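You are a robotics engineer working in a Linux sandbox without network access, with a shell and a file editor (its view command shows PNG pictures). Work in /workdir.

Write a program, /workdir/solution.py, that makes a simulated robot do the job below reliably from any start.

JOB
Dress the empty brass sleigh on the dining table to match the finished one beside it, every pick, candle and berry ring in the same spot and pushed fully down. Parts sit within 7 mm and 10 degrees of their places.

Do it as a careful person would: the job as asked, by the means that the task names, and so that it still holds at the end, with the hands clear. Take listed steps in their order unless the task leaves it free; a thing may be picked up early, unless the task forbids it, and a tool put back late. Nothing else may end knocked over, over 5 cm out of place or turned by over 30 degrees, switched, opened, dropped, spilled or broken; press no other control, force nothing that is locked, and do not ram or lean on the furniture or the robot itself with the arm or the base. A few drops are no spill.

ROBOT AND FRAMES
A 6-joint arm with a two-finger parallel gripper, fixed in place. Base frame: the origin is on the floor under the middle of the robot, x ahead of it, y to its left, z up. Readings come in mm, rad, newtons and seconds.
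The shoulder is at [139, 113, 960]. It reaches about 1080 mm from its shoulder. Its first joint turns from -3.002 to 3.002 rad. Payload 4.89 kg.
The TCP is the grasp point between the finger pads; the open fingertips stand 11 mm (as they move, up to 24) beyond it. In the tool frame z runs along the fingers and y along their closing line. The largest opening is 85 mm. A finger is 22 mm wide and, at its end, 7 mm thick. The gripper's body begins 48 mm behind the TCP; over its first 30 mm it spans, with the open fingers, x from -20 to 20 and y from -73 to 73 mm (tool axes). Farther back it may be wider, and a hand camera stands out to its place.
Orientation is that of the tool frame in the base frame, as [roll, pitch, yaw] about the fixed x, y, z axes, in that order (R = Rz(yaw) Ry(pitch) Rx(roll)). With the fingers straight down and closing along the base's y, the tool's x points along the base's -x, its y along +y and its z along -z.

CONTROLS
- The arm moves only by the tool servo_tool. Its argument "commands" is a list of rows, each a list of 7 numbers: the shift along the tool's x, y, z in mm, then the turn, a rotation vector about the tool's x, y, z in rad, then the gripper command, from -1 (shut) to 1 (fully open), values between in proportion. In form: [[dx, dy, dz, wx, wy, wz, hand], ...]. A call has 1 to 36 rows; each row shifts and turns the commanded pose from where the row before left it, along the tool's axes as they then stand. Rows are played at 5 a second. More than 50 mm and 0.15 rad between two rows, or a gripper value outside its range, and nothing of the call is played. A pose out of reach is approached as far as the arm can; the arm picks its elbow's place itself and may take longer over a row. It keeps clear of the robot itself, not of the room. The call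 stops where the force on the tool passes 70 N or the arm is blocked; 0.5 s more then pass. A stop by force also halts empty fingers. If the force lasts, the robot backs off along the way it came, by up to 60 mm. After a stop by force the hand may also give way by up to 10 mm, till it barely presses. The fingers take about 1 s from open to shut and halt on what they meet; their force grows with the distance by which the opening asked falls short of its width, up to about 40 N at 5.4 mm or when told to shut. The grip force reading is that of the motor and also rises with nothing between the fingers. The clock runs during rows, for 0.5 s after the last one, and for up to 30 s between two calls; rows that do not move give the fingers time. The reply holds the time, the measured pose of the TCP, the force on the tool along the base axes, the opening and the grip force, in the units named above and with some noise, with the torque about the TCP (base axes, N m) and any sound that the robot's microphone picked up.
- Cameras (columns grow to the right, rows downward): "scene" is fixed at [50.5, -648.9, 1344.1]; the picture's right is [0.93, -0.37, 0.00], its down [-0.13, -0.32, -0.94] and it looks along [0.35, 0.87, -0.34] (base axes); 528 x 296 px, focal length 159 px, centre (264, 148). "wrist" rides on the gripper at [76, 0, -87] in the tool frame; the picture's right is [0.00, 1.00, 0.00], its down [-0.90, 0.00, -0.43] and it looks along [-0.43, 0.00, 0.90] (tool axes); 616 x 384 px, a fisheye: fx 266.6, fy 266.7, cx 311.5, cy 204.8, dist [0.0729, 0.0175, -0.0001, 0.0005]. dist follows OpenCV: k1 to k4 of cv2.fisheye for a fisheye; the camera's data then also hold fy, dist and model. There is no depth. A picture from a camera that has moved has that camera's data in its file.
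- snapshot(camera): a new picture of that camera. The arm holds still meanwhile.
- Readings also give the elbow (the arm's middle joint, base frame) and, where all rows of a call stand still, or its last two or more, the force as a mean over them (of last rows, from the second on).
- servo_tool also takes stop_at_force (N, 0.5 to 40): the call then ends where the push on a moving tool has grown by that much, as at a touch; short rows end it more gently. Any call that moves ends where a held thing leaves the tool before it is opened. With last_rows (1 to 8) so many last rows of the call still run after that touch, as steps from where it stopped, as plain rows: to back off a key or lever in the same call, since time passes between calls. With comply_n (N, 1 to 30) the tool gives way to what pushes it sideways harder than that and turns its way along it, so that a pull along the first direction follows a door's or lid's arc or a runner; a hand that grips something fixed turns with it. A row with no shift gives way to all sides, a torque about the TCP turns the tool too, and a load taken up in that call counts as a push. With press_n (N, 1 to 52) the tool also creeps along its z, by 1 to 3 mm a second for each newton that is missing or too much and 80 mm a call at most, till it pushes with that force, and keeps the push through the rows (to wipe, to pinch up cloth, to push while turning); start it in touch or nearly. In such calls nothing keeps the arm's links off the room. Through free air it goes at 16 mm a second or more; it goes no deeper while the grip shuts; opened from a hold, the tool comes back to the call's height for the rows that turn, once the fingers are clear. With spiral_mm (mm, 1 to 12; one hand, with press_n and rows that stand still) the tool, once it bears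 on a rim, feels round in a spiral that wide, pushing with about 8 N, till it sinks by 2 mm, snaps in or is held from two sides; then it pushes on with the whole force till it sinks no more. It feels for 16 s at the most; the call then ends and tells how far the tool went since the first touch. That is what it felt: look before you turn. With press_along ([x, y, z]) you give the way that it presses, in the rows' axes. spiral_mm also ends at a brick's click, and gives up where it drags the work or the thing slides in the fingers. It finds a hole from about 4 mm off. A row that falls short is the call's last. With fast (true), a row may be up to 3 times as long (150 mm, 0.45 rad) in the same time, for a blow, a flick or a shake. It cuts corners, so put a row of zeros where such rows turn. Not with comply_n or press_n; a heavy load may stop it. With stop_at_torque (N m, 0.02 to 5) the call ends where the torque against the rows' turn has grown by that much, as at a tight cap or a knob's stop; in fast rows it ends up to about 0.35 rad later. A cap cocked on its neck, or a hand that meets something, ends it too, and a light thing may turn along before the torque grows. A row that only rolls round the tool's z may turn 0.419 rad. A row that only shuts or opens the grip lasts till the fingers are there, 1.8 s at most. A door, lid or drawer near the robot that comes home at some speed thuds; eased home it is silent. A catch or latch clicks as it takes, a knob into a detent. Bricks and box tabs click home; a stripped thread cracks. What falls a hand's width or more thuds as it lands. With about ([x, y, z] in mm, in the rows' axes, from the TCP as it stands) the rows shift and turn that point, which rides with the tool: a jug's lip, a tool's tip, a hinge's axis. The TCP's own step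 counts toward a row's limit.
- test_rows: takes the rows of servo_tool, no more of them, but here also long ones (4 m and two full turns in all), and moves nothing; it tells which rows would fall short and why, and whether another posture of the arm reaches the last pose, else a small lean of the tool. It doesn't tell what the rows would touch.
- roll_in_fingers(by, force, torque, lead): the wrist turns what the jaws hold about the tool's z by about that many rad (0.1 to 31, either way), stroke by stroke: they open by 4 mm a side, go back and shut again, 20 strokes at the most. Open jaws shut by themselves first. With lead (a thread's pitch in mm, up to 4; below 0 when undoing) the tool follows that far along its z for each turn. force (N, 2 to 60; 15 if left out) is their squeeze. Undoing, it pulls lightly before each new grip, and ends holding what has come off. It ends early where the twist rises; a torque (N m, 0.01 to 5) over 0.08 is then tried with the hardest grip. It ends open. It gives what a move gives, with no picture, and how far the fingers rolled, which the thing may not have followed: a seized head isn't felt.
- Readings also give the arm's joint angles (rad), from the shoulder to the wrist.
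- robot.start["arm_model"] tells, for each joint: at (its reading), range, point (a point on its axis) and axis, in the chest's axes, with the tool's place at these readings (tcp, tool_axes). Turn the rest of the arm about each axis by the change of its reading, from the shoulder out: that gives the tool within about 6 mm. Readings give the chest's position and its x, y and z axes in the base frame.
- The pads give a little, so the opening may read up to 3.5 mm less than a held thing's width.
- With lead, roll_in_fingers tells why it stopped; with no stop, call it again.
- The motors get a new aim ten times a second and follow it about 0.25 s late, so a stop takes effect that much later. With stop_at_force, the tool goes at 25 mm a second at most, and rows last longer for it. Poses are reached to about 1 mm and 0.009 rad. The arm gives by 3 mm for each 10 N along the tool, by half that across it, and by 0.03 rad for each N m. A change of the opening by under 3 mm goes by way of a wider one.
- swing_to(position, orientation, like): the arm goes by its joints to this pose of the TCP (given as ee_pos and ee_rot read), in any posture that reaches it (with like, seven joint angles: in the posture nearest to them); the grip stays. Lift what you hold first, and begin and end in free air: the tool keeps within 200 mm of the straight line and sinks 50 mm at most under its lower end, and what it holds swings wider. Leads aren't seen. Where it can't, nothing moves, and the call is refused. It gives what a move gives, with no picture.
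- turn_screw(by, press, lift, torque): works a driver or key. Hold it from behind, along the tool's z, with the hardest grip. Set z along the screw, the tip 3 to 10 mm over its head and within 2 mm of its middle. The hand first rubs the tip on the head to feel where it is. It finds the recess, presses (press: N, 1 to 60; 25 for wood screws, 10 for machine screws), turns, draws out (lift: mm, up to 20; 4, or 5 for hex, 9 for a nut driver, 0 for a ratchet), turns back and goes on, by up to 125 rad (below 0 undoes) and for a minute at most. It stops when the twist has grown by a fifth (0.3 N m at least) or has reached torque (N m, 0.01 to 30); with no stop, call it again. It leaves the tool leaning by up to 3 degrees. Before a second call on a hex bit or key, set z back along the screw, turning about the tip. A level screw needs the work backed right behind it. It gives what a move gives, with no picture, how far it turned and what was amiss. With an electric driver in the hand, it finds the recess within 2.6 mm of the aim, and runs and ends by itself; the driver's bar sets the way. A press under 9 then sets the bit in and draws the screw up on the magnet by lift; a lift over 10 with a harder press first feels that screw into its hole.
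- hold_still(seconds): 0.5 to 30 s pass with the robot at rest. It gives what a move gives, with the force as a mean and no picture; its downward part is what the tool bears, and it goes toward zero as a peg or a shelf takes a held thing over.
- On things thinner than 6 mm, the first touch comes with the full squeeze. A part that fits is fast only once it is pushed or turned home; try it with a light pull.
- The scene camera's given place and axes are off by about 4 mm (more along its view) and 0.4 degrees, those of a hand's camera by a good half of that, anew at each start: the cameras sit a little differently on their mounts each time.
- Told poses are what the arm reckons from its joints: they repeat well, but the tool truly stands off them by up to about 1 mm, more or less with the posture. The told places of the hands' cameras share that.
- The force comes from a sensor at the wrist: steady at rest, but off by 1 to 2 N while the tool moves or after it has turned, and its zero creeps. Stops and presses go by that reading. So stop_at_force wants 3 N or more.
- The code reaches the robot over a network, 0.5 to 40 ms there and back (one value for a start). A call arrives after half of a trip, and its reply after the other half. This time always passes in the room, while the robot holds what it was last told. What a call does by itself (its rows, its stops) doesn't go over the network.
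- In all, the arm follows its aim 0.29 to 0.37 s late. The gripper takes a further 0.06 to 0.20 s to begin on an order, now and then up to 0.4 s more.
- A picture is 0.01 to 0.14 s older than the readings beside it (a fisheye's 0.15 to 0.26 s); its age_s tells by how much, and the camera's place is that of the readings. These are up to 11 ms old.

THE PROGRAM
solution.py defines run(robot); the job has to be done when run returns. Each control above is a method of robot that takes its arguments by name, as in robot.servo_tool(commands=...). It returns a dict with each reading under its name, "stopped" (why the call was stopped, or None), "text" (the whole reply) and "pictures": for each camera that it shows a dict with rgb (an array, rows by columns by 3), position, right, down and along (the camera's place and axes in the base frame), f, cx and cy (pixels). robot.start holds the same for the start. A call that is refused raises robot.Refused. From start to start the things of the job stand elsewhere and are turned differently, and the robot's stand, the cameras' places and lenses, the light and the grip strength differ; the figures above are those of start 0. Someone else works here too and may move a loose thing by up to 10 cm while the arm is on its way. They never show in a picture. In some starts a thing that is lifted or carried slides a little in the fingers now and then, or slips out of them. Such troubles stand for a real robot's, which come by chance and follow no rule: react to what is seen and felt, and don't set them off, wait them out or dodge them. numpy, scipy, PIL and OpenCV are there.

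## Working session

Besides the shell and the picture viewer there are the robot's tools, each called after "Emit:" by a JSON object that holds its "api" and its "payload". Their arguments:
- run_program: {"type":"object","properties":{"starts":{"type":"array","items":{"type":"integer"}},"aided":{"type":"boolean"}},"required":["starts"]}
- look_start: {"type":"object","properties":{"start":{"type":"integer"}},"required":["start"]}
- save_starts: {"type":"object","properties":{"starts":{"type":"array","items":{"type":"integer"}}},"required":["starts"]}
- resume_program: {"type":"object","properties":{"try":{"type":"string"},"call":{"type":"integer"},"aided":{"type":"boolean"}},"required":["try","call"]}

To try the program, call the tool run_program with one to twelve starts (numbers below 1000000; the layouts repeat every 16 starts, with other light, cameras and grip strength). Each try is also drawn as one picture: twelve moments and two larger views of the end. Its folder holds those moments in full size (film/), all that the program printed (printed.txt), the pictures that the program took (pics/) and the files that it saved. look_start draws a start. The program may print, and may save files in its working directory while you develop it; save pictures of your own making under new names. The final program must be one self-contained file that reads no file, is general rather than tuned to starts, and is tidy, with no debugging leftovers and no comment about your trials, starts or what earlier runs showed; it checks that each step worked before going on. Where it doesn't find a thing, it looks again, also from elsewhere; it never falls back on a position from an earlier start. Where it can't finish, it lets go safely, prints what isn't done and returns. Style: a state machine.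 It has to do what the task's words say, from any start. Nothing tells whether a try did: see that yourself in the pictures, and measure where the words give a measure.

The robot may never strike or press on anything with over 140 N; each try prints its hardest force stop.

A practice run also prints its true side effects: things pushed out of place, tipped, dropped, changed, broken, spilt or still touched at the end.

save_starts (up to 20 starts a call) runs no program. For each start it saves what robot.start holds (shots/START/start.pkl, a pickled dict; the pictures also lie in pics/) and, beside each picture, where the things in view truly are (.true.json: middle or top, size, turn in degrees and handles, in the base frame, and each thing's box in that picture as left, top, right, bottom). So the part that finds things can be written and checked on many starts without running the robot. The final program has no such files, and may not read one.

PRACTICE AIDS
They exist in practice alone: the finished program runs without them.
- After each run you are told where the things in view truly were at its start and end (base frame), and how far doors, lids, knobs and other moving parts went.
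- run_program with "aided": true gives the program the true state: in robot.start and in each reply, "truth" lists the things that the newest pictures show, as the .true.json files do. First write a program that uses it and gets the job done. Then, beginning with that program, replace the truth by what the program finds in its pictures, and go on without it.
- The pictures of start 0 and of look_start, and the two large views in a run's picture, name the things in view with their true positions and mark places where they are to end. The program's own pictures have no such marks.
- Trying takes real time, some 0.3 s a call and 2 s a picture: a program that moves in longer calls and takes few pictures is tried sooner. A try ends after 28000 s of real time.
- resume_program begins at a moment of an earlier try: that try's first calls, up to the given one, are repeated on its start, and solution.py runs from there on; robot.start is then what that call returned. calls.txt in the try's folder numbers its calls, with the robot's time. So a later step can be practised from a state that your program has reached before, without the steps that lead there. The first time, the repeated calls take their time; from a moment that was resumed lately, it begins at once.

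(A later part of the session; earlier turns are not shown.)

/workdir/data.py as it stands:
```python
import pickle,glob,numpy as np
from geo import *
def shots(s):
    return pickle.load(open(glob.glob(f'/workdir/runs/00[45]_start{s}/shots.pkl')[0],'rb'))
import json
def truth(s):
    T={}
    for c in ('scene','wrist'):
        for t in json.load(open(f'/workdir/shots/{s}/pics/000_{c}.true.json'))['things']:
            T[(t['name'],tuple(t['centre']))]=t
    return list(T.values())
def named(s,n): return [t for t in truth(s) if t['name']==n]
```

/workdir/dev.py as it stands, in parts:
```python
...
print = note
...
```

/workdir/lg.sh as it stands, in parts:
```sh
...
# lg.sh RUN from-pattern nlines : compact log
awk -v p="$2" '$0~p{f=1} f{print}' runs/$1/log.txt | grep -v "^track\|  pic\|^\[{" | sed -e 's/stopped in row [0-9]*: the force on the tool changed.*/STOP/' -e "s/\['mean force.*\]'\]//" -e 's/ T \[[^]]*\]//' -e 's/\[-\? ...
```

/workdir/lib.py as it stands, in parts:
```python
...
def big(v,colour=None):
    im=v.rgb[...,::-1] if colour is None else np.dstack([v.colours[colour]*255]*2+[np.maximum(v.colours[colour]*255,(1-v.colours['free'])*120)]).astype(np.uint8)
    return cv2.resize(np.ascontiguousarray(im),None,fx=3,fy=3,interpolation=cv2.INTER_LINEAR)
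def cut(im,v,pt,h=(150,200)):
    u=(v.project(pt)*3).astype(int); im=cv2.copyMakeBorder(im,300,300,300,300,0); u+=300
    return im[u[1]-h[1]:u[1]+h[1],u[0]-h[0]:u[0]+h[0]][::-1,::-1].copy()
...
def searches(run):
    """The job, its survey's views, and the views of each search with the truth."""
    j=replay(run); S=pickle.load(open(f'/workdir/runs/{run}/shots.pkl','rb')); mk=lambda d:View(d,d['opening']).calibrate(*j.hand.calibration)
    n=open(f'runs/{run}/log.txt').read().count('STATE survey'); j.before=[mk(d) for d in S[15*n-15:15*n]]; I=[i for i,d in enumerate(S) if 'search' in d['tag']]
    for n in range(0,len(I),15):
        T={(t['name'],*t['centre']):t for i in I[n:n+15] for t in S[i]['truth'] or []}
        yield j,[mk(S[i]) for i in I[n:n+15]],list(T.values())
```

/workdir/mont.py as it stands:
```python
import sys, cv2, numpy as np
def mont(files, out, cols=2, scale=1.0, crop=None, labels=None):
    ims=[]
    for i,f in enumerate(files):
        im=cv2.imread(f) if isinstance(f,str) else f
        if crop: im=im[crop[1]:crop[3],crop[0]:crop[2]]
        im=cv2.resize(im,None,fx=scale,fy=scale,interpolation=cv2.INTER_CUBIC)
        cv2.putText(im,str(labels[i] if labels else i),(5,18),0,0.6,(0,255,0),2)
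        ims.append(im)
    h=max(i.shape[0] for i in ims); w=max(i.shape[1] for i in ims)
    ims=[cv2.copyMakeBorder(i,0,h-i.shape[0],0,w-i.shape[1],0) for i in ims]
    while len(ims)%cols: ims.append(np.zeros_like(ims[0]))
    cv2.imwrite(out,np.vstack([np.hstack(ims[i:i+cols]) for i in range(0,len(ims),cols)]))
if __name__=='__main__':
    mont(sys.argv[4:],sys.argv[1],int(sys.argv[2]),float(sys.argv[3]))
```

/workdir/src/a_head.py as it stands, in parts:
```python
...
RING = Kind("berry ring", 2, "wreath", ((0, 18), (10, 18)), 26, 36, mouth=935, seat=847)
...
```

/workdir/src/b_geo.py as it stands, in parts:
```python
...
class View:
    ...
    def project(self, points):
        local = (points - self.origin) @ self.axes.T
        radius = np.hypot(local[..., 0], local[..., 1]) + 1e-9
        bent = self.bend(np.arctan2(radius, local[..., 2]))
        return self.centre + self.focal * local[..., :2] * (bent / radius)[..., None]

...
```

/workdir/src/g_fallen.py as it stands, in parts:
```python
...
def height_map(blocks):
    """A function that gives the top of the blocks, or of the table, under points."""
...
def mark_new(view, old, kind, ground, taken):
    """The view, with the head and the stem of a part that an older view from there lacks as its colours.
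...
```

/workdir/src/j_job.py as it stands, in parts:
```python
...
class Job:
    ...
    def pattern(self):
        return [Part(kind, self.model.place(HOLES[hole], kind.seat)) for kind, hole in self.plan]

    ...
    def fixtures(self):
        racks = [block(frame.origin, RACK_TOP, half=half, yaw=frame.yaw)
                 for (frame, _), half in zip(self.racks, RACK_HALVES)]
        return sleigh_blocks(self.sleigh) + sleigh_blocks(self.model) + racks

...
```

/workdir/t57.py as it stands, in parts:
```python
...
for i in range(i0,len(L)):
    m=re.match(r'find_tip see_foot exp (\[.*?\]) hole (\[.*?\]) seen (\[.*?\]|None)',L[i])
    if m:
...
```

```bash
cd /workdir && for r in 25 15; do echo == $r; grep -B9 -A4 "STATE dropped" runs/025_start$r/log.txt | grep -v "^  pic" | sed -e 's/ T \[[^]]*\]//' -e "s/\['mean force.*//" | cut -c1-200; grep -v "^  " runs/025_start$r/log.txt | grep -A9 "STATE dropped" | cut -c1-200; done; grep -v "^  " runs/025_start109/log.txt | grep -B4 -A6 "STATE search" | cut -c1-160
```

```text
== 25
  # 149 take<grasp t 242.7 [683.5, -581.4, 830.3] [-3.14, 0.522, 2.56] F [0.5, -0.3, -0.3] w 52.1 0.1  
  # 150 take<grasp t 245.4 [684.3, -580.9, 785.7] [-3.14, 0.522, 2.56] F [-0.2, -0.3, 0.4] w 52.1 0.0  
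sight_part take berry ring 0.75 [685.35, -581.79, 760.0] off 1.12
  # 152 grip<close t 247.2 [684.8, -580.5, 786.6] [-3.142, 0.522, 2.56] F [-0.3, -0.3, 1.8] w 34.9 30.8  
  # 153 grasp<g t 248.8 [684.8, -581.0, 817.7] [-3.14, 0.522, 2.56] F [0.1, 0.4, -0.2] w 34.9 31.3  
STATE carry berry ring 10 tries 0 tilt 30 lean [-0.5, 0.0, 0.0] held [13.26, -0.01, 23.06]
  # 154 travel<carry t 250.8 [685.0, -580.4, 993.1] [-3.14, 0.522, 2.56] F [-0.8, 0.3, -0.4] w 20.4 0.8  ['heard: thud']
  # 155 travel<carry t 251.7 [692.6, -565.3, 991.8] [-3.138, 0.515, 2.592] F [-0.6, 0.2, -0.9] w 0.0 20.8 stopped in row 3: the held thing left the tool; the commanded pose is now the measured one ['s
STATE dropped berry ring 10 tries 0
The berry ring has slipped out.
  # 156 grip<let_go t 253.8 [691.3, -567.1, 993.5] [-3.136, 0.519, 2.586] F [-0.4, -0.1, -0.2] w 42.0 0.1  
  # 157 let_go<dropped t 255.5 [691.4, -567.1, 1023.4] [-3.136, 0.519, 2.586] F [-0.7, 0.1, -0.1] w 42.0 0.1  
STATE search berry ring 10 tries 0
STATE dropped berry ring 10 tries 0
The berry ring has slipped out.
STATE search berry ring 10 tries 0
find_rings add_rings [[767.14, -578.14, 760.0]]
STATE locate berry ring 10 tries 0
STATE retrieve berry ring 10 tries 0
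grasps retrieve 0 []
Trouble: there is no room to take the berry ring.
STATE locate berry ring 10 tries 0
STATE retrieve berry ring 10 tries 0
== 15
STATE grasp berry ring 10 tries 0
  # 151 take<grasp t 230.8 [675.5, -475.7, 830.4] [-3.14, 0.52, 2.532] F [-1.0, -0.4, -0.7] w 52.5 0.2  
  # 152 take<grasp t 233.5 [675.2, -477.0, 785.9] [-3.14, 0.52, 2.532] F [0.4, 0.0, 0.7] w 52.5 0.1  
sight_part take berry ring 0.75 [675.4, -476.48, 760.0] off 0.0
  # 154 grip<close t 235.3 [675.2, -477.3, 786.0] [-3.14, 0.52, 2.532] F [0.2, -0.7, 0.6] w 35.2 33.6  
  # 155 grasp<g t 237.0 [675.1, -477.0, 817.9] [-3.14, 0.52, 2.532] F [0.0, -0.3, -0.4] w 35.2 33.9  
STATE carry berry ring 10 tries 0 tilt 30 lean [-0.5, 0.0, 0.0] held [12.92, 0.04, 22.56]
  # 156 travel<carry t 239.1 [674.8, -476.4, 990.0] [-3.14, 0.52, 2.532] F [0.4, -0.3, 0.4] w 0.0 27.7 stopped in row 6: the held thing left the tool; the commanded pose is now the measured one ['stop
STATE dropped berry ring 10 tries 0
The berry ring has slipped out.
  # 157 grip<let_go t 240.9 [674.9, -476.3, 989.6] [-3.14, 0.52, 2.532] F [0.5, -0.3, 0.8] w 41.6 0.0  
  # 158 let_go<dropped t 242.5 [674.8, -476.2, 1019.5] [-3.14, 0.52, 2.532] F [0.5, -0.5, -0.2] w 41.6 0.1  
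STATE search berry ring 10 tries 0
STATE dropped berry ring 10 tries 0
The berry ring has slipped out.
STATE search berry ring 10 tries 0
find_rings add_rings [[675.64, -470.26, 760.0]]
STATE locate berry ring 10 tries 0
sight_part locate berry ring 0.25 [677.14, -480.76, 760.0] off 10.61
sight_part locate berry ring 0.33 [673.64, -484.26, 760.0] off 4.95
STATE grasp berry ring 10 tries 0
sight_part take berry ring 0.31 [681.64, -492.26, 760.0] off 11.31
STATE search berry ring 10 tries 0
STATE locate berry ring 10 tries 0
sight_part locate berry ring 0.72 [672.08, -445.0, 760.0] off 2.06
STATE grasp berry ring 10 tries 0
sight_part take berry ring 0.0 [665.58, -439.5, 760.0] off 8.51
STATE search berry ring 10 tries 0
find_rings add_rings [[646.9, -495.34, 760.0]]
STATE locate berry ring 10 tries 0
sight_part locate berry ring 0.72 [647.9, -496.34, 760.0] off 1.41
STATE grasp berry ring 10 tries 0
sight_part take berry ring 0.76 [648.9, -496.84, 760.0] off 1.12
STATE carry berry ring 10 tries 0 tilt 30 lean [-0.5, 0.0, 0.0] held [13.06, -0.04, 22.6]
```

```bash
cd /workdir && python3 - <<'E'
from lib import *
ims=[]
for run,c in (('025_start25',(765,-575,765)),('025_start15',(653,-476,776))):
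    j,V,T=next(searches(run)); c=np.array(c,float)
    ground, known = height_map(np.array(j.fixtures())), j.stock + j.parts + j.pattern()
    I=sorted(range(15),key=lambda i:np.linalg.norm(V[i].project(c)-(308,192))+np.linalg.norm(V[i].origin-c))[:3]
    ims+=[cut(big(V[i]),V[i],c,(120,160)) for i in I]+[cut(big(mark_new(V[i],j.before[i],RING,ground,known),'head'),V[i],c,(120,160)) for i in I]
    print(j.sleigh,j.model,j.racks[1][0],[p.foot for p in j.stock if p.kind is RING])
mont(ims,'v/a.png',6,1.0)
E
```

```text
Frame(origin=array([ 799.35, -346.79,  823.  ]), yaw=np.float64(4.131391244709518)) Frame(origin=array([ 790., -763.,    0.]), yaw=np.float64(0.0)) Frame(origin=array([ 671.87, -279.25,  765.3 ]), yaw=np.float64(3.005547461462557)) [array([ 683.35, -579.79,  760.  ]), array([ 689.35, -672.79,  760.  ])]
Frame(origin=array([ 829.4 , -249.98,  823.  ]), yaw=np.float64(1.3920315091966708)) Frame(origin=array([ 800., -652.,    0.]), yaw=np.float64(0.0)) Frame(origin=array([ 641.17, -161.3 ,  765.3 ]), yaw=np.float64(0.20792458468957684)) [array([ 674.4 , -473.48,  760.  ]), array([ 691.4 , -559.98,  760.  ])]
```

View /workdir/v/a.png

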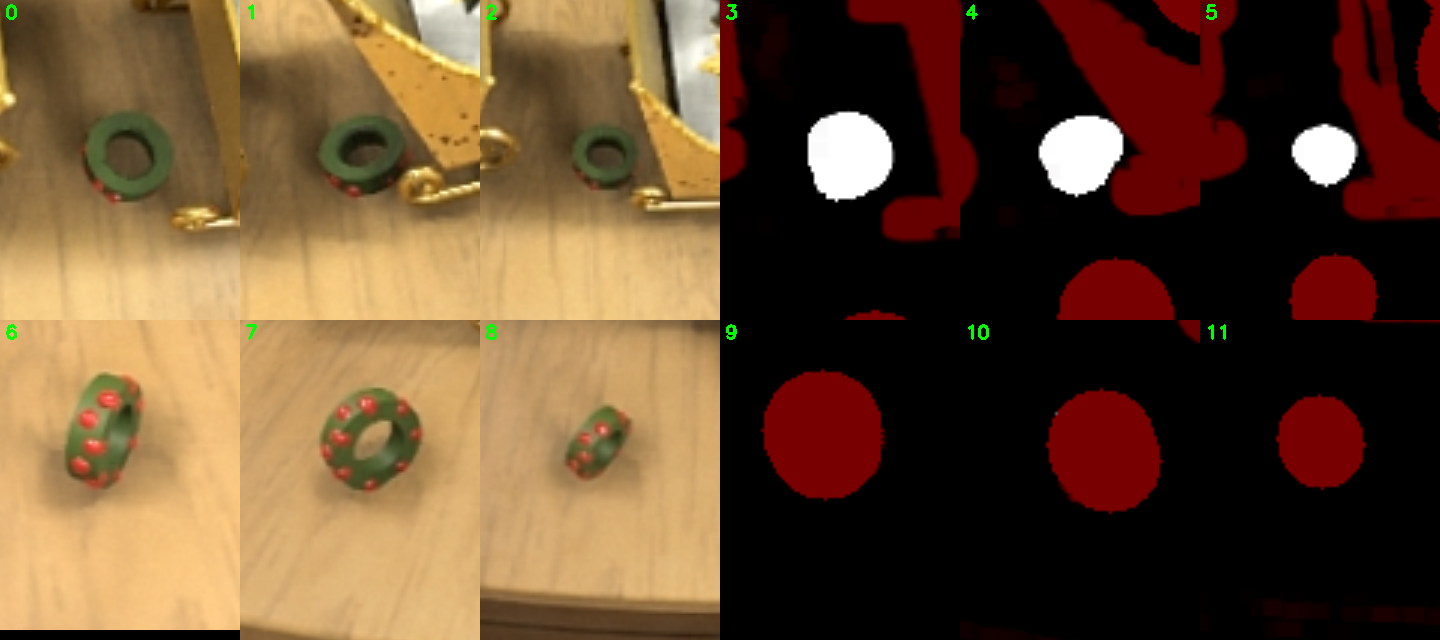

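```bash
cd /workdir && awk '/STATE locate poinsettia 5/{f=1} /STATE inspect/{exit} f' runs/025_start111/log.txt | grep -v "^  pic\|feel_foot\|STATE align" | sed -e 's/stopped in row.*/STOP/' -e "s/\['mean force.*//" -e 's/find_tip see_foot//' | cut -c1-175 | tail -n +5 | head -40; for r in 013_start15 013_start25 016_start25 017_start25; do echo == $r; tail -8 runs/$r/log.txt | grep "#" | tail -3 | sed -e 's/ T \[[^]]*\]//' | cut -c1-170; done; cat t37.py
```

```text
  # 383 grip<locate t 584.7 [706.8, 89.6, 877.9] [3.14, 0.518, -2.606] F [-0.4, 0.7, 0.3] T [-0.09, 0.0, -0.08] w 60.9 0.1  
sight_part locate poinsettia 0.6 [706.0, 94.0, 765.3] off 4.03
STATE grasp poinsettia 5 tries 0
  # 385 take<grasp t 585.6 [701.6, 92.1, 878.2] [3.14, 0.518, -2.606] F [-0.3, 0.7, 0.2] T [-0.09, 0.0, -0.08] w 60.9 0.0  
  # 386 take<grasp t 588.2 [701.1, 91.5, 833.2] [3.14, 0.518, -2.606] F [0.7, -0.2, 0.6] T [0.01, 0.13, 0.04] w 60.9 0.0  
sight_part take poinsettia 0.53 [706.0, 94.0, 765.3] off 0.0
  # 388 grip<close t 589.9 [702.1, 91.2, 833.2] [3.14, 0.518, -2.606] F [0.0, 0.0, 0.5] T [-0.03, 0.05, 0.0] w 44.8 23.4  
  # 389 grasp<g t 591.6 [701.9, 91.2, 865.4] [3.14, 0.518, -2.606] F [-0.1, -0.3, -0.3] T [0.06, -0.02, 0.02] w 44.8 23.0  
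STATE carry poinsettia 5 tries 0 tilt 30 lean [-0.5, 0.0, 0.0] held [29.32, -0.08, 61.44]
  # 390 travel<carry t 592.9 [701.2, 90.5, 970.4] [3.14, 0.518, -2.604] F [0.3, -0.6, -0.6] T [0.1, 0.0, 0.02] w 44.4 21.5  
  # 391 travel<carry t 594.9 [794.2, -133.9, 969.4] [-3.14, 0.531, -2.59] F [0.1, -0.6, -0.2] T [0.09, 0.01, 0.05] w 44.4 21.2  
  # 392 travel<carry t 598.4 [794.7, -133.0, 914.2] [3.142, 0.518, -2.592] F [0.0, -0.4, 0.2] T [0.03, -0.01, 0.02] w 44.4 20.8  
  # 394 align<g t 600.1 [793.7, -133.7, 899.8] [3.142, 0.518, -2.592] F [-0.2, 0.4, -0.6] T [-0.02, -0.05, -0.03] w 44.4 21.5  
 exp [798.01, -130.16, 832.19] hole [798.5, -130.91, 823.0] seen [799.08, -130.59, 832.19]
STATE insert poinsettia 5 tries 0 tilt 30 lean [-0.5, 0.0, 0.0] held [28.72, -1.0, 61.79]
  # 396 set_down<insert t 601.6 [792.7, -133.2, 891.3] [3.142, 0.518, -2.592] F [0.0, -0.3, 0.2] T [0.02, 0.05, 0.03] w 44.4 21.2  
  # 397 set_down<insert t 602.7 [792.7, -132.9, 888.4] [3.142, 0.518, -2.592] F [-0.4, 0.5, 0.0] T [-0.09, -0.08, -0.04] w 44.4 21.1 STOP
  # 398 insert<g t 603.7 [792.8, -133.0, 900.3] [3.142, 0.518, -2.592] F [-0.4, 0.0, -0.4] T [0.01, -0.09, -0.04] w 44.4 21.2  
STATE probe poinsettia 5 tries 1
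  # 399 probe<g t 604.6 [784.7, -137.5, 900.2] [3.142, 0.518, -2.592] F [0.3, -0.7, -0.9] T [0.13, -0.01, 0.06] w 44.4 21.2  
  # 400 set_down<probe t 605.8 [784.3, -138.7, 891.3] [3.142, 0.518, -2.592] F [-0.6, 0.2, 1.0] T [-0.07, -0.03, -0.05] w 44.4 21.4  
  # 401 set_down<probe t 607.0 [784.9, -137.9, 888.5] [3.142, 0.518, -2.592] F [0.9, -0.1, -0.4] T [-0.01, 0.07, 0.04] w 44.4 21.3 STOP
  # 403 align<g t 610.1 [793.0, -133.7, 899.1] [3.142, 0.518, -2.592] F [-0.5, -0.2, 0.4] T [0.02, -0.04, 0.04] w 44.4 20.9  
 exp [798.15, -130.83, 832.59] hole [798.25, -130.91, 823.0] seen [797.24, -131.11, 832.59]
STATE insert poinsettia 5 tries 1 tilt 30 lean [-0.5, 0.0, 0.0] held [28.97, -0.77, 60.38]
  # 405 set_down<insert t 611.5 [793.3, -132.8, 889.9] [3.142, 0.518, -2.592] F [0.2, 0.3, -0.6] T [-0.02, 0.01, 0.01] w 44.4 21.0  
  # 406 set_down<insert t 613.8 [794.3, -132.7, 864.4] [-3.14, 0.52, -2.59] F [0.6, 0.4, 0.7] T [-0.09, -0.12, -0.06] w 44.4 21.3 STOP
STATE release poinsettia 5 tries 1 tilt 30 lean [-0.5, 0.0, 0.0] held [28.97, -0.77, 60.38]
  # 407 release<g t 615.3 [794.0, -132.6, 864.3] [-3.138, 0.524, -2.588] F [1.9, 0.6, 6.0] T [-0.12, -0.08, -0.06] w 44.4 21.3  
  # 408 grip<let_go t 617.1 [794.0, -132.6, 864.4] [-3.136, 0.524, -2.588] F [-0.2, 0.7, 0.1] T [-0.11, -0.02, -0.06] w 50.8 0.1  
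  # 409 let_go<release t 618.8 [793.9, -132.6, 891.1] [3.138, 0.518, -2.593] F [0.1, 0.5, -0.1] T [-0.09, -0.02, -0.07] w 50.8 0.1  
STATE verify poinsettia 5 tries 1
sight_part verify poinsettia 0.44 [798.25, -130.41, 798.0] off 0.5
== 013_start15
== 013_start25
== 016_start25
== 017_start25
from lib import *
import sys
ims=[]
for run in ['020_start0','020_start5']:
    j,V,T=list(searches(run))[0 if run[-1]=='0' else 2]
    P=patch(np.array([820,-350,TABLE]),(200,620),1.0)
    a,b,c=[V[i].sample(P) for i in (2,1,0)]; im=np.where((P[...,1]<-430)[...,None],a,np.where((P[...,1]<-170)[...,None],b,c))
    B=j.obstacles(); g=cv2.resize(np.array([level_gaps(row[::4],B).min(axis=1) for row in P[::4]]),P.shape[1::-1])
    im=np.clip(im,0,255).astype(np.uint8)[...,::-1].copy(); im[abs(g)<0.8]=(0,0,255); im[abs(P[...,0]-j.racks[1][0].origin[0]+45)<.6]=(255,0,0)
    ims.append(im[::-1,::-1].copy())
mont(ims,'v/a.png',1,1.0)
```

```bash
cd /workdir && ls && cat mk.sh && wc -l src/*.py && cat src/a_head.py
```

```text
ba.py
data.py
dev.py
devlib.py
e.py
ed.py
exp1.py
exp2.py
expbase.py
eye.pkl
eye.py
geo.py
lg.sh
lib.py
log.txt
mk.sh
mont.py
o1.txt
o2.txt
pics
runs
sh.py
shots
solution.py
src
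src_v1
src_v2
src_v3
src_v4
src_v5
start0
t1.py
t10.py
t11.py
t12.py
t13.py
t14.py
t15.py
t16.py
t17.py
t18.py
t19.py
t2.py
t20.py
t21.py
t22.py
t23.py
t24.py
t25.py
t26.py
t27.py
t28.py
t29.py
t3.py
t30.py
t31.py
t32.py
t33.py
t34.py
t35.py
t36.py
t37.py
t38.py
t39.py
t4.py
t40.py
t41.py
t42.py
t5.py
t50.py
t51.py
t52.py
t53.py
t54.py
t55.py
t56.py
t57.py
t58.py
t59.py
t6.py
t60.py
t61.py
t7.py
t8.py
t9.py
v
x1.py
x2.py
x3.py
x4.py
x5.py
x6.py
x7.py
#!/bin/bash
cat src/*.py "$@" > solution.py; python3 -c "import ast;ast.parse(open('solution.py').read())"
  122 src/a_head.py
  194 src/b_geo.py
   58 src/c_hand.py
   81 src/d_foam.py
  105 src/e_plan.py
  172 src/f_parts.py
  127 src/g_fallen.py
   79 src/h_grasp.py
  601 src/j_job.py
 1539 total
"""Dress the empty brass sleigh so that it matches the finished one beside it.

Lengths are in mm and in the base frame, angles in degrees, forces in newtons.
"""
from collections import Counter
from contextlib import suppress
from copy import copy
from dataclasses import dataclass, field
from itertools import product

import cv2
import numpy as np
from scipy.ndimage import binary_fill_holes, gaussian_filter, label
from scipy.optimize import least_squares, linear_sum_assignment, minimize
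from scipy.spatial.transform import Rotation

UP = np.array([0.0, 0.0, 1.0])
SHOULDER = np.array([60.0, 0.0, 960.0])  # where the axes of the first two joints cross

# Heights of the table, the racks and the sleigh's foam.
TABLE = 760.0
RACK_FLOOR = 765.3
RACK_TOP = 788.0
FOAM = 823.0
HOLE_MOUTH = 821.7
HOLE_FLOOR = 798.0

# The holes in the sleigh's own frame: x across it, y toward its tall back.
HOLES = np.array(list(product((-28.0, 28.0), np.arange(-120.0, 121.0, 48.0))))
EYELET_RADIUS = 5.5
BORE_RADIUS = 3.0
STEM_RADIUS = 2.8


@dataclass(frozen=True)
class Kind:
    """A sort of part. Heights count from its foot, the lower end of its axis."""
    name: str
    count: int
    colour: str
    outline: tuple  # pairs of height and radius
    grip: float  # height at which the TCP holds it
    width: float  # opening that holds it there
    mouth: float = HOLE_MOUTH  # where its foot meets what takes it
    seat: float = HOLE_FLOOR  # where its foot is when it is fully down
    lag: float = 0.0  # how far beyond the TCP the fingers cross its axis, to spare its neighbours
    facing: bool = False  # whether its turn shows
    coloured: tuple = None  # outline of what has its colour, if that is not all of its head

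    @property
    def hover(self):
        """A height for the TCP at which the fingers are clear of it."""
        return max(self.grip + 45, self.outline[-1][0] + 35)

    @property
    def hold(self):
        """The height at which the pads bear on it."""
        return min(self.grip - 10, self.outline[-1][0] - 5)

    @property
    def waist(self):
        """The middle of its widest stretch."""
        widest = max(r for _, r in self.outline)
        return np.mean([h for h, r in self.outline if r == widest])

    def tcp(self, foot, rotation):
        """Where the TCP holds it as it stands."""
        return foot + self.grip * UP - self.lag * at(rotation[:, 2], 0)

    def slices(self, step=4.0, seen=False):
        """Heights and radii of the whole part, or of what shows in its colour."""
        heights, radii = zip(*(seen and self.coloured or self.outline))
        levels = np.union1d(heights, np.arange(heights[0], heights[-1], step))
        radii = np.interp(levels, heights, radii)
        keep = radii > (3 if seen and self.colour != "gold" else 0)
        return levels[keep], radii[keep]


BALL = ((0, 3), (31, 3), (33, 6), (35, 10), (41, 15.6), (50, 18), (59, 15.6), (65, 10), (68, 3.5))
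CUP = Kind("candle cup", 2, "gold", ((0, 3), (24, 3), (25, 13.5), (49, 13.5)), 54, 27,
           coloured=((29, 13), (50, 13)))
TAPER = Kind("taper", 2, "blue", ((0, 9), (98, 9), (108, 3.1)), 85, 18, mouth=847, seat=827)
TAPER_END = Kind("taper's end", 0, "blue", ((3, 8.7), (24, 8.7)), 0, 0)
RING = Kind("berry ring", 2, "wreath", ((0, 18), (10, 18)), 26, 36, mouth=935, seat=847)
SPIKE = Kind("berry spike", 2, "gold", ((0, 3), (55, 3), (56, 8.5), (140, 8.5)), 135, 18)
FIR = Kind("fir", 2, "grey", ((0, 3), (47, 3), (58, 18), (75, 20), (110, 20), (135, 14), (153, 8)), 116, 39,
           coloured=((48, 6), (60, 16), (75, 19), (105, 17), (130, 11), (135, 6), (153, 4)))
REINDEER = Kind("reindeer", 1, "gold", ((0, 3), (24, 3), (25, 15), (60, 18), (95, 17)), 72, 35, facing=True,
                coloured=((0, 3), (24, 3), (25, 14.5), (34, 14.5)))
REINDEER_BODY = Kind("reindeer's body", 0, "silver", ((0, 3), (24, 3), (25, 14), (64, 14)), 0, 0)
CONE = Kind("cone", 1, "brown", ((0, 3), (29, 3), (40, 14), (52, 17), (65, 14), (77, 6)), 62, 35, lag=10)
BLUE_BALL = Kind("blue ball", 1, "blue", BALL, 60, 36, lag=12)
GOLD_BALL = Kind("gold ball", 1, "gold", BALL, 60, 36, lag=12)
POINSETTIA = Kind("poinsettia", 2, "petal", ((0, 3), (48, 3), (52, 22.5), (64, 22.5)), 68, 45, lag=10,
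                  facing=True, coloured=((55, 18), (61, 18), (64, 8)))

# Within a row, what needs room for the fingers goes in before its neighbours.
ORDER = (CUP, TAPER, RING, SPIKE, FIR, REINDEER, CONE, BLUE_BALL, GOLD_BALL, POINSETTIA)

# The slots of the two racks in their own frames: x away from the robot, y to its left.
RAIL = np.array([(0, y) for y in np.linspace(167, -167, 6)])
BLOCK = np.array([(-75, 40), (-75, -40), (0, 75), (0, 0), (0, -75), (75, 75), (75, 0), (75, -75)], float)
RACK_HALVES = ((96, 96), (26, 188))  # half the length and width of the block and of the rail


@dataclass(eq=False)
class Part:
    kind: Kind
    foot: np.ndarray
    hidden: float = TABLE  # the height below which it does not show
    yaw: float = 0.0
    axis: np.ndarray = field(default_factory=UP.copy)
    rack: int = None  # set while it stands in a rack
    hole: int = None  # set once it is in the sleigh
    fallen: bool = False
    refusals: int = 0  # how often no way to it was found

    @property
    def head(self):
        return self.foot + self.kind.waist * self.axis
```

```bash
cd /workdir && cat src/b_geo.py src/c_hand.py
```

```text
# ---------------------------------------------------------------- geometry

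def turn(yaw):
    """Rotation about the vertical."""
    return Rotation.from_euler("z", yaw, degrees=True).as_matrix()


def attitude(yaw, tilt):
    """Tool rotation with level pads whose fingers lean by tilt toward yaw."""
    lean = Rotation.from_euler("y", -tilt, degrees=True).as_matrix()
    return turn(yaw) @ lean @ np.diag([-1.0, 1.0, -1.0])


def bearing(vector):
    return np.degrees(np.arctan2(vector[1], vector[0]))


def at(point, z):
    return np.array([point[0], point[1], z], float)


def apart(a, b):
    """Level distance."""
    return np.linalg.norm(np.asarray(a)[..., :2] - np.asarray(b)[..., :2], axis=-1)


def posture(position, rotation):
    """For a tool pose: the wrist's middle, the forearm's end, and the angle of the last joint."""
    wrist = position - 242 * rotation[:, 2]
    out = wrist - SHOULDER
    swing = np.radians(bearing(out)) - np.arcsin(min(1, 134 / np.hypot(*out[:2])))
    side = np.array([-np.sin(swing), np.cos(swing), 0])
    link = np.cross(rotation[:, 2], side)
    return wrist, wrist - 100 * link / np.linalg.norm(link) - 134 * side, bearing(link @ rotation * (-1, 1, 0))


def in_reach(position, rotation, spare=12.0):
    _, forearm, roll = posture(position, rotation)
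    return np.linalg.norm(forearm - SHOULDER) < 817 - spare and abs(roll) < 172 - spare / 2


def path(start, end, pace, turn_pace):
    """Poses from one to another, so many mm and rad apart, that keep the last joint within its range."""
    old, new = start[1][:, 2], end[1][:, 2]
    normal = np.cross(old, new)
    lean = normal * np.arctan2(np.linalg.norm(normal), old @ new) / (np.linalg.norm(normal) + 1e-12)
    roll = bearing(end[1][:, 0] @ Rotation.from_rotvec(lean).as_matrix() @ start[1])
    roll += 360 * round((posture(*end)[2] - posture(*start)[2] - roll) / 360)
    way, swing = end[0] - start[0], np.hypot(np.linalg.norm(lean), np.radians(roll))
    return [(start[0] + share * way, Rotation.from_rotvec(share * lean).as_matrix() @ start[1] @ turn(share * roll))
            for share in np.linspace(0, 1, 2 + int(max(np.linalg.norm(way) / pace, swing / turn_pace)))]


def ramp(value, low, high):
    return np.clip((value - low) / (high - low), 0, 1)


def disc(size):
    return cv2.getStructuringElement(cv2.MORPH_ELLIPSE, (size, size))


def true_edge(mask, rgb):
    """The mask, grown to where the colour is halfway between that inside and that outside it."""
    rgb = rgb.astype(np.float32)
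    inside, outside = mask > 0.9, cv2.dilate(mask, np.ones((7, 7))) < 0.1
    fore, back = (cv2.blur(rgb * zone[..., None], (9, 9)) / (cv2.blur(np.float32(zone), (9, 9))[..., None] + 1e-6)
                  for zone in (inside, outside))
    share = ((rgb - back) * (fore - back)).sum(axis=-1) / (((fore - back) ** 2).sum(axis=-1) + 100)
    rim = ~inside & (cv2.dilate(np.uint8(inside), np.ones((5, 5))) > 0)
    return np.where(rim, np.clip(share, mask, 1), mask)


def colour_classes(rgb, wood):
    """How much each pixel looks like each material, from 0 to 1."""
    logs = np.log((cv2.GaussianBlur(rgb.astype(np.float32), (0, 0), 0.6) + 8) / (wood + 8)).astype(np.float32)
    light, red, blue = logs[..., 1], logs[..., 0] - logs[..., 1], logs[..., 2] - logs[..., 1]
    neutral = ramp(blue, 0.1, 0.2) * ramp(blue, 0.6, 0.45) * ramp(red, -0.03, -0.1)
    green = ramp(red, -0.1, -0.2) * ramp(blue, 0.18, 0.1) * ramp(light, 0.1, -0.05)
    berry = ramp(red, 0.2, 0.35) * ramp(blue, -0.25, -0.1)
    return {
        "gold": ramp(blue, -0.1, -0.25),
        "petal": ramp(blue, -0.15, -0.8) * ramp(red, 0.16, 0.08),
        "blue": true_edge(ramp(blue, 0.45, 0.65), rgb),
        "brown": ramp(light, -0.7, -1.0) * ramp(red, -0.08, 0.0) * ramp(blue, -0.05, 0.05) * ramp(blue, 0.45, 0.3),
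        "grey": neutral * ramp(light, 0.15, -0.1),
        "silver": neutral,
        "wreath": np.maximum(green, berry),
    }


class View:
    """A picture of the wrist camera and the means to measure in it."""

    MOUNT = np.array([75.85, 0.0, -87.6])
    AXES = np.array([[0, 1, 0], [-0.9032, 0, -0.4293], [-0.4293, 0, 0.9032]])

    def __init__(self, picture, opening):
        self.rgb = picture["rgb"]
        self.opening = opening
        self.axes = Rotation.from_matrix(
            [picture["right"], picture["down"], picture["along"]]).as_matrix()
        self.rotation = self.axes.T @ self.AXES
        self.tcp = picture["position"] - self.rotation @ self.MOUNT
        self.origin = np.array(picture["position"], float)
        self.focal = np.array([picture["f"], picture["fy"]])
        self.centre = np.array([picture["cx"], picture["cy"]])
        self.dist = picture["dist"]
        self.colours = None

    def calibrate(self, shift, wood):
        """Correct the camera's place, and sort the pixels by colour relative to the table's."""
        self.origin = self.tcp + self.rotation @ (self.MOUNT + shift)
        self.colours = colour_classes(self.rgb, wood)
        hand = hand_balls(self.opening)[:, :3]
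        free = np.ones(self.rgb.shape[:2], np.uint8)
        for side in (-1, 1):
            finger = hand[(side * hand[:, 1] > 0) & (hand[:, 2] > -76) & (abs(hand[:, 0]) < 21)]
            knuckle = [(x, side * y, z) for x in (-19, 19) for y, z in ((7, -70), (self.opening / 2, -28))]
            for piece in (finger[finger[:, 2] > -30], np.vstack([finger[finger[:, 2] < -15], knuckle])):
                pixels = self.project(self.tcp + piece @ self.rotation.T).round().astype(np.int32)
                cv2.fillConvexPoly(free, cv2.convexHull(pixels), 0)
        self.colours["free"] = free.astype(np.float32)
        for name in self.colours:
            self.colours[name] *= free
        return self

    def bend(self, angle):
        return angle * np.polyval([*self.dist[::-1], 1], angle ** 2)

    def project(self, points):
        local = (points - self.origin) @ self.axes.T
        radius = np.hypot(local[..., 0], local[..., 1]) + 1e-9
        bent = self.bend(np.arctan2(radius, local[..., 2]))
        return self.centre + self.focal * local[..., :2] * (bent / radius)[..., None]

    def rays(self):
        """The line of sight of every pixel."""
        level = (np.dstack(np.meshgrid(*map(np.arange, self.rgb.shape[1::-1]))) - self.centre) / self.focal
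        bent, angles = np.linalg.norm(level, axis=-1) + 1e-9, np.linspace(0, 1.6, 100)
        angle = np.interp(bent, self.bend(angles), angles)
        return np.dstack([level * (np.sin(angle) / bent)[..., None], np.cos(angle)]) @ self.axes

    def sample(self, points, image=None):
        """The image at a two-dimensional array of points in space."""
        pixels = self.project(points).astype(np.float32)
        image = self.rgb if image is None else image
        return cv2.remap(image.astype(np.float32), pixels, None, cv2.INTER_LINEAR)

    def slide(self, point, z):
        """Where the line of sight through a point passes a height."""
        sight = point - self.origin
        return self.origin + sight * (z - self.origin[2]) / sight[2]


def patch(centre, half, step, yaw=0.0):
    """A level grid of points; its rows advance along yaw, its columns to the left."""
    ahead, left = (np.arange(-round(h / step), round(h / step) + 1) * step for h in half)
    axes = turn(yaw)
    return centre + ahead[:, None, None] * axes[:, 0] + left[None, :, None] * axes[:, 1]


def peak(score):
    return np.unravel_index(np.argmax(score), score.shape)


def table_colour(views):
    points = patch(np.array([800, -250, TABLE]), (130, 550), 6)
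    pixels = np.concatenate([view.sample(points).reshape(-1, 3) for view in views]) + 1
    red, blue = pixels[:, 0] / pixels[:, 1], pixels[:, 2] / pixels[:, 1]
    return np.median(pixels[(abs(red - 1.27) < 0.15) & (abs(blue - 0.67) < 0.11)], axis=0)


def camera_shift(views):
    """How far the camera sits off its told place, from the open fingers' outline."""
    steady = np.percentile([v.rgb[..., 0] for v in views], 70, axis=0)
    view = views[0]
    applied = view.rotation.T @ (view.origin - view.tcp) - View.MOUNT
    flanks = [([-11, s * 42.5, z], [0, -s, 0], [0, 0, 1])
              for s in (-1, 1) for z in (-14, -10, -6, -2)]
    ends = [([9, s * y, 9.3], [0, 0, 1], [0, 1, 0]) for s in (-1, 1) for y in (45, 46, 47, 48)]
    edge, outward, along = np.transpose(np.array(flanks + ends, float), (1, 0, 2))
    shift = np.zeros(3)
    for reach in (9, 2):
        steps = np.arange(-reach, reach, 0.1)
        probes = (edge - shift)[:, None] + steps[:, None] * outward[:, None]
        rise = np.gradient(view.sample(view.tcp + (probes + applied) @ view.rotation.T, steady), axis=1)
        seen = probes[np.arange(len(edge)), cv2.blur(rise, (9, 1)).argmax(axis=1)]
        normals = np.cross(seen - View.MOUNT, along)
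        normals /= np.linalg.norm(normals, axis=1, keepdims=True)
        shift = least_squares(lambda s: ((edge - s - seen) * normals).sum(axis=1), shift,
                              loss="cauchy", f_scale=0.3).x
    return shift


# ---------------------------------------------------------------- the arm

class Hand:
    """The gripper and its camera, moved along straight lines in the base frame."""

    def __init__(self, robot):
        self.robot = robot
        self.reply = robot.start
        self.command = 1.0
        self.calibration = None

    @property
    def position(self):
        return np.array(self.reply["ee_pos"], float)

    @property
    def rotation(self):
        return Rotation.from_euler("xyz", self.reply["ee_rot"]).as_matrix()

    @property
    def pose(self):
        return self.position, self.rotation

    @property
    def opening(self):
        return self.reply["opening"]

    def play(self, steps, **options):
        """Run steps of shift and turn; True unless something stopped them."""
        rows = [[*map(float, step), self.command] for step in steps]
        for first in range(0, len(rows), 36):
            self.reply = self.robot.servo_tool(commands=rows[first:first + 36], **options)
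            if self.reply["stopped"]:
                return False
        return True

    def move(self, position, rotation=None, pace=35.0, rest=0, **options):
        """Go to a pose at so many mm a row, then rest for some rows."""
        poses = path(self.pose, (position, self.rotation if rotation is None else rotation), pace, 0.12)
        steps = [[*(now.T @ (there - here)), *Rotation.from_matrix(now.T @ then).as_rotvec()]
                 for (here, now), (there, then) in zip(poses, poses[1:])]
        return self.play(steps + [[0] * 6] * rest, **options)

    def grip(self, width):
        self.command = float(np.clip(width / 42.5 - 1, -1, 1))
        self.play([[0] * 6] * 3)

    def calibrate(self, views, wood):
        """Learn the camera's true place from views with open fingers."""
        self.calibration = camera_shift(views), wood
        for view in views:
            view.calibrate(*self.calibration)

    def look(self):
        view = View(self.robot.snapshot(camera="wrist")["pictures"]["wrist"], self.opening)
        return view.calibrate(*self.calibration) if self.calibration else view
```

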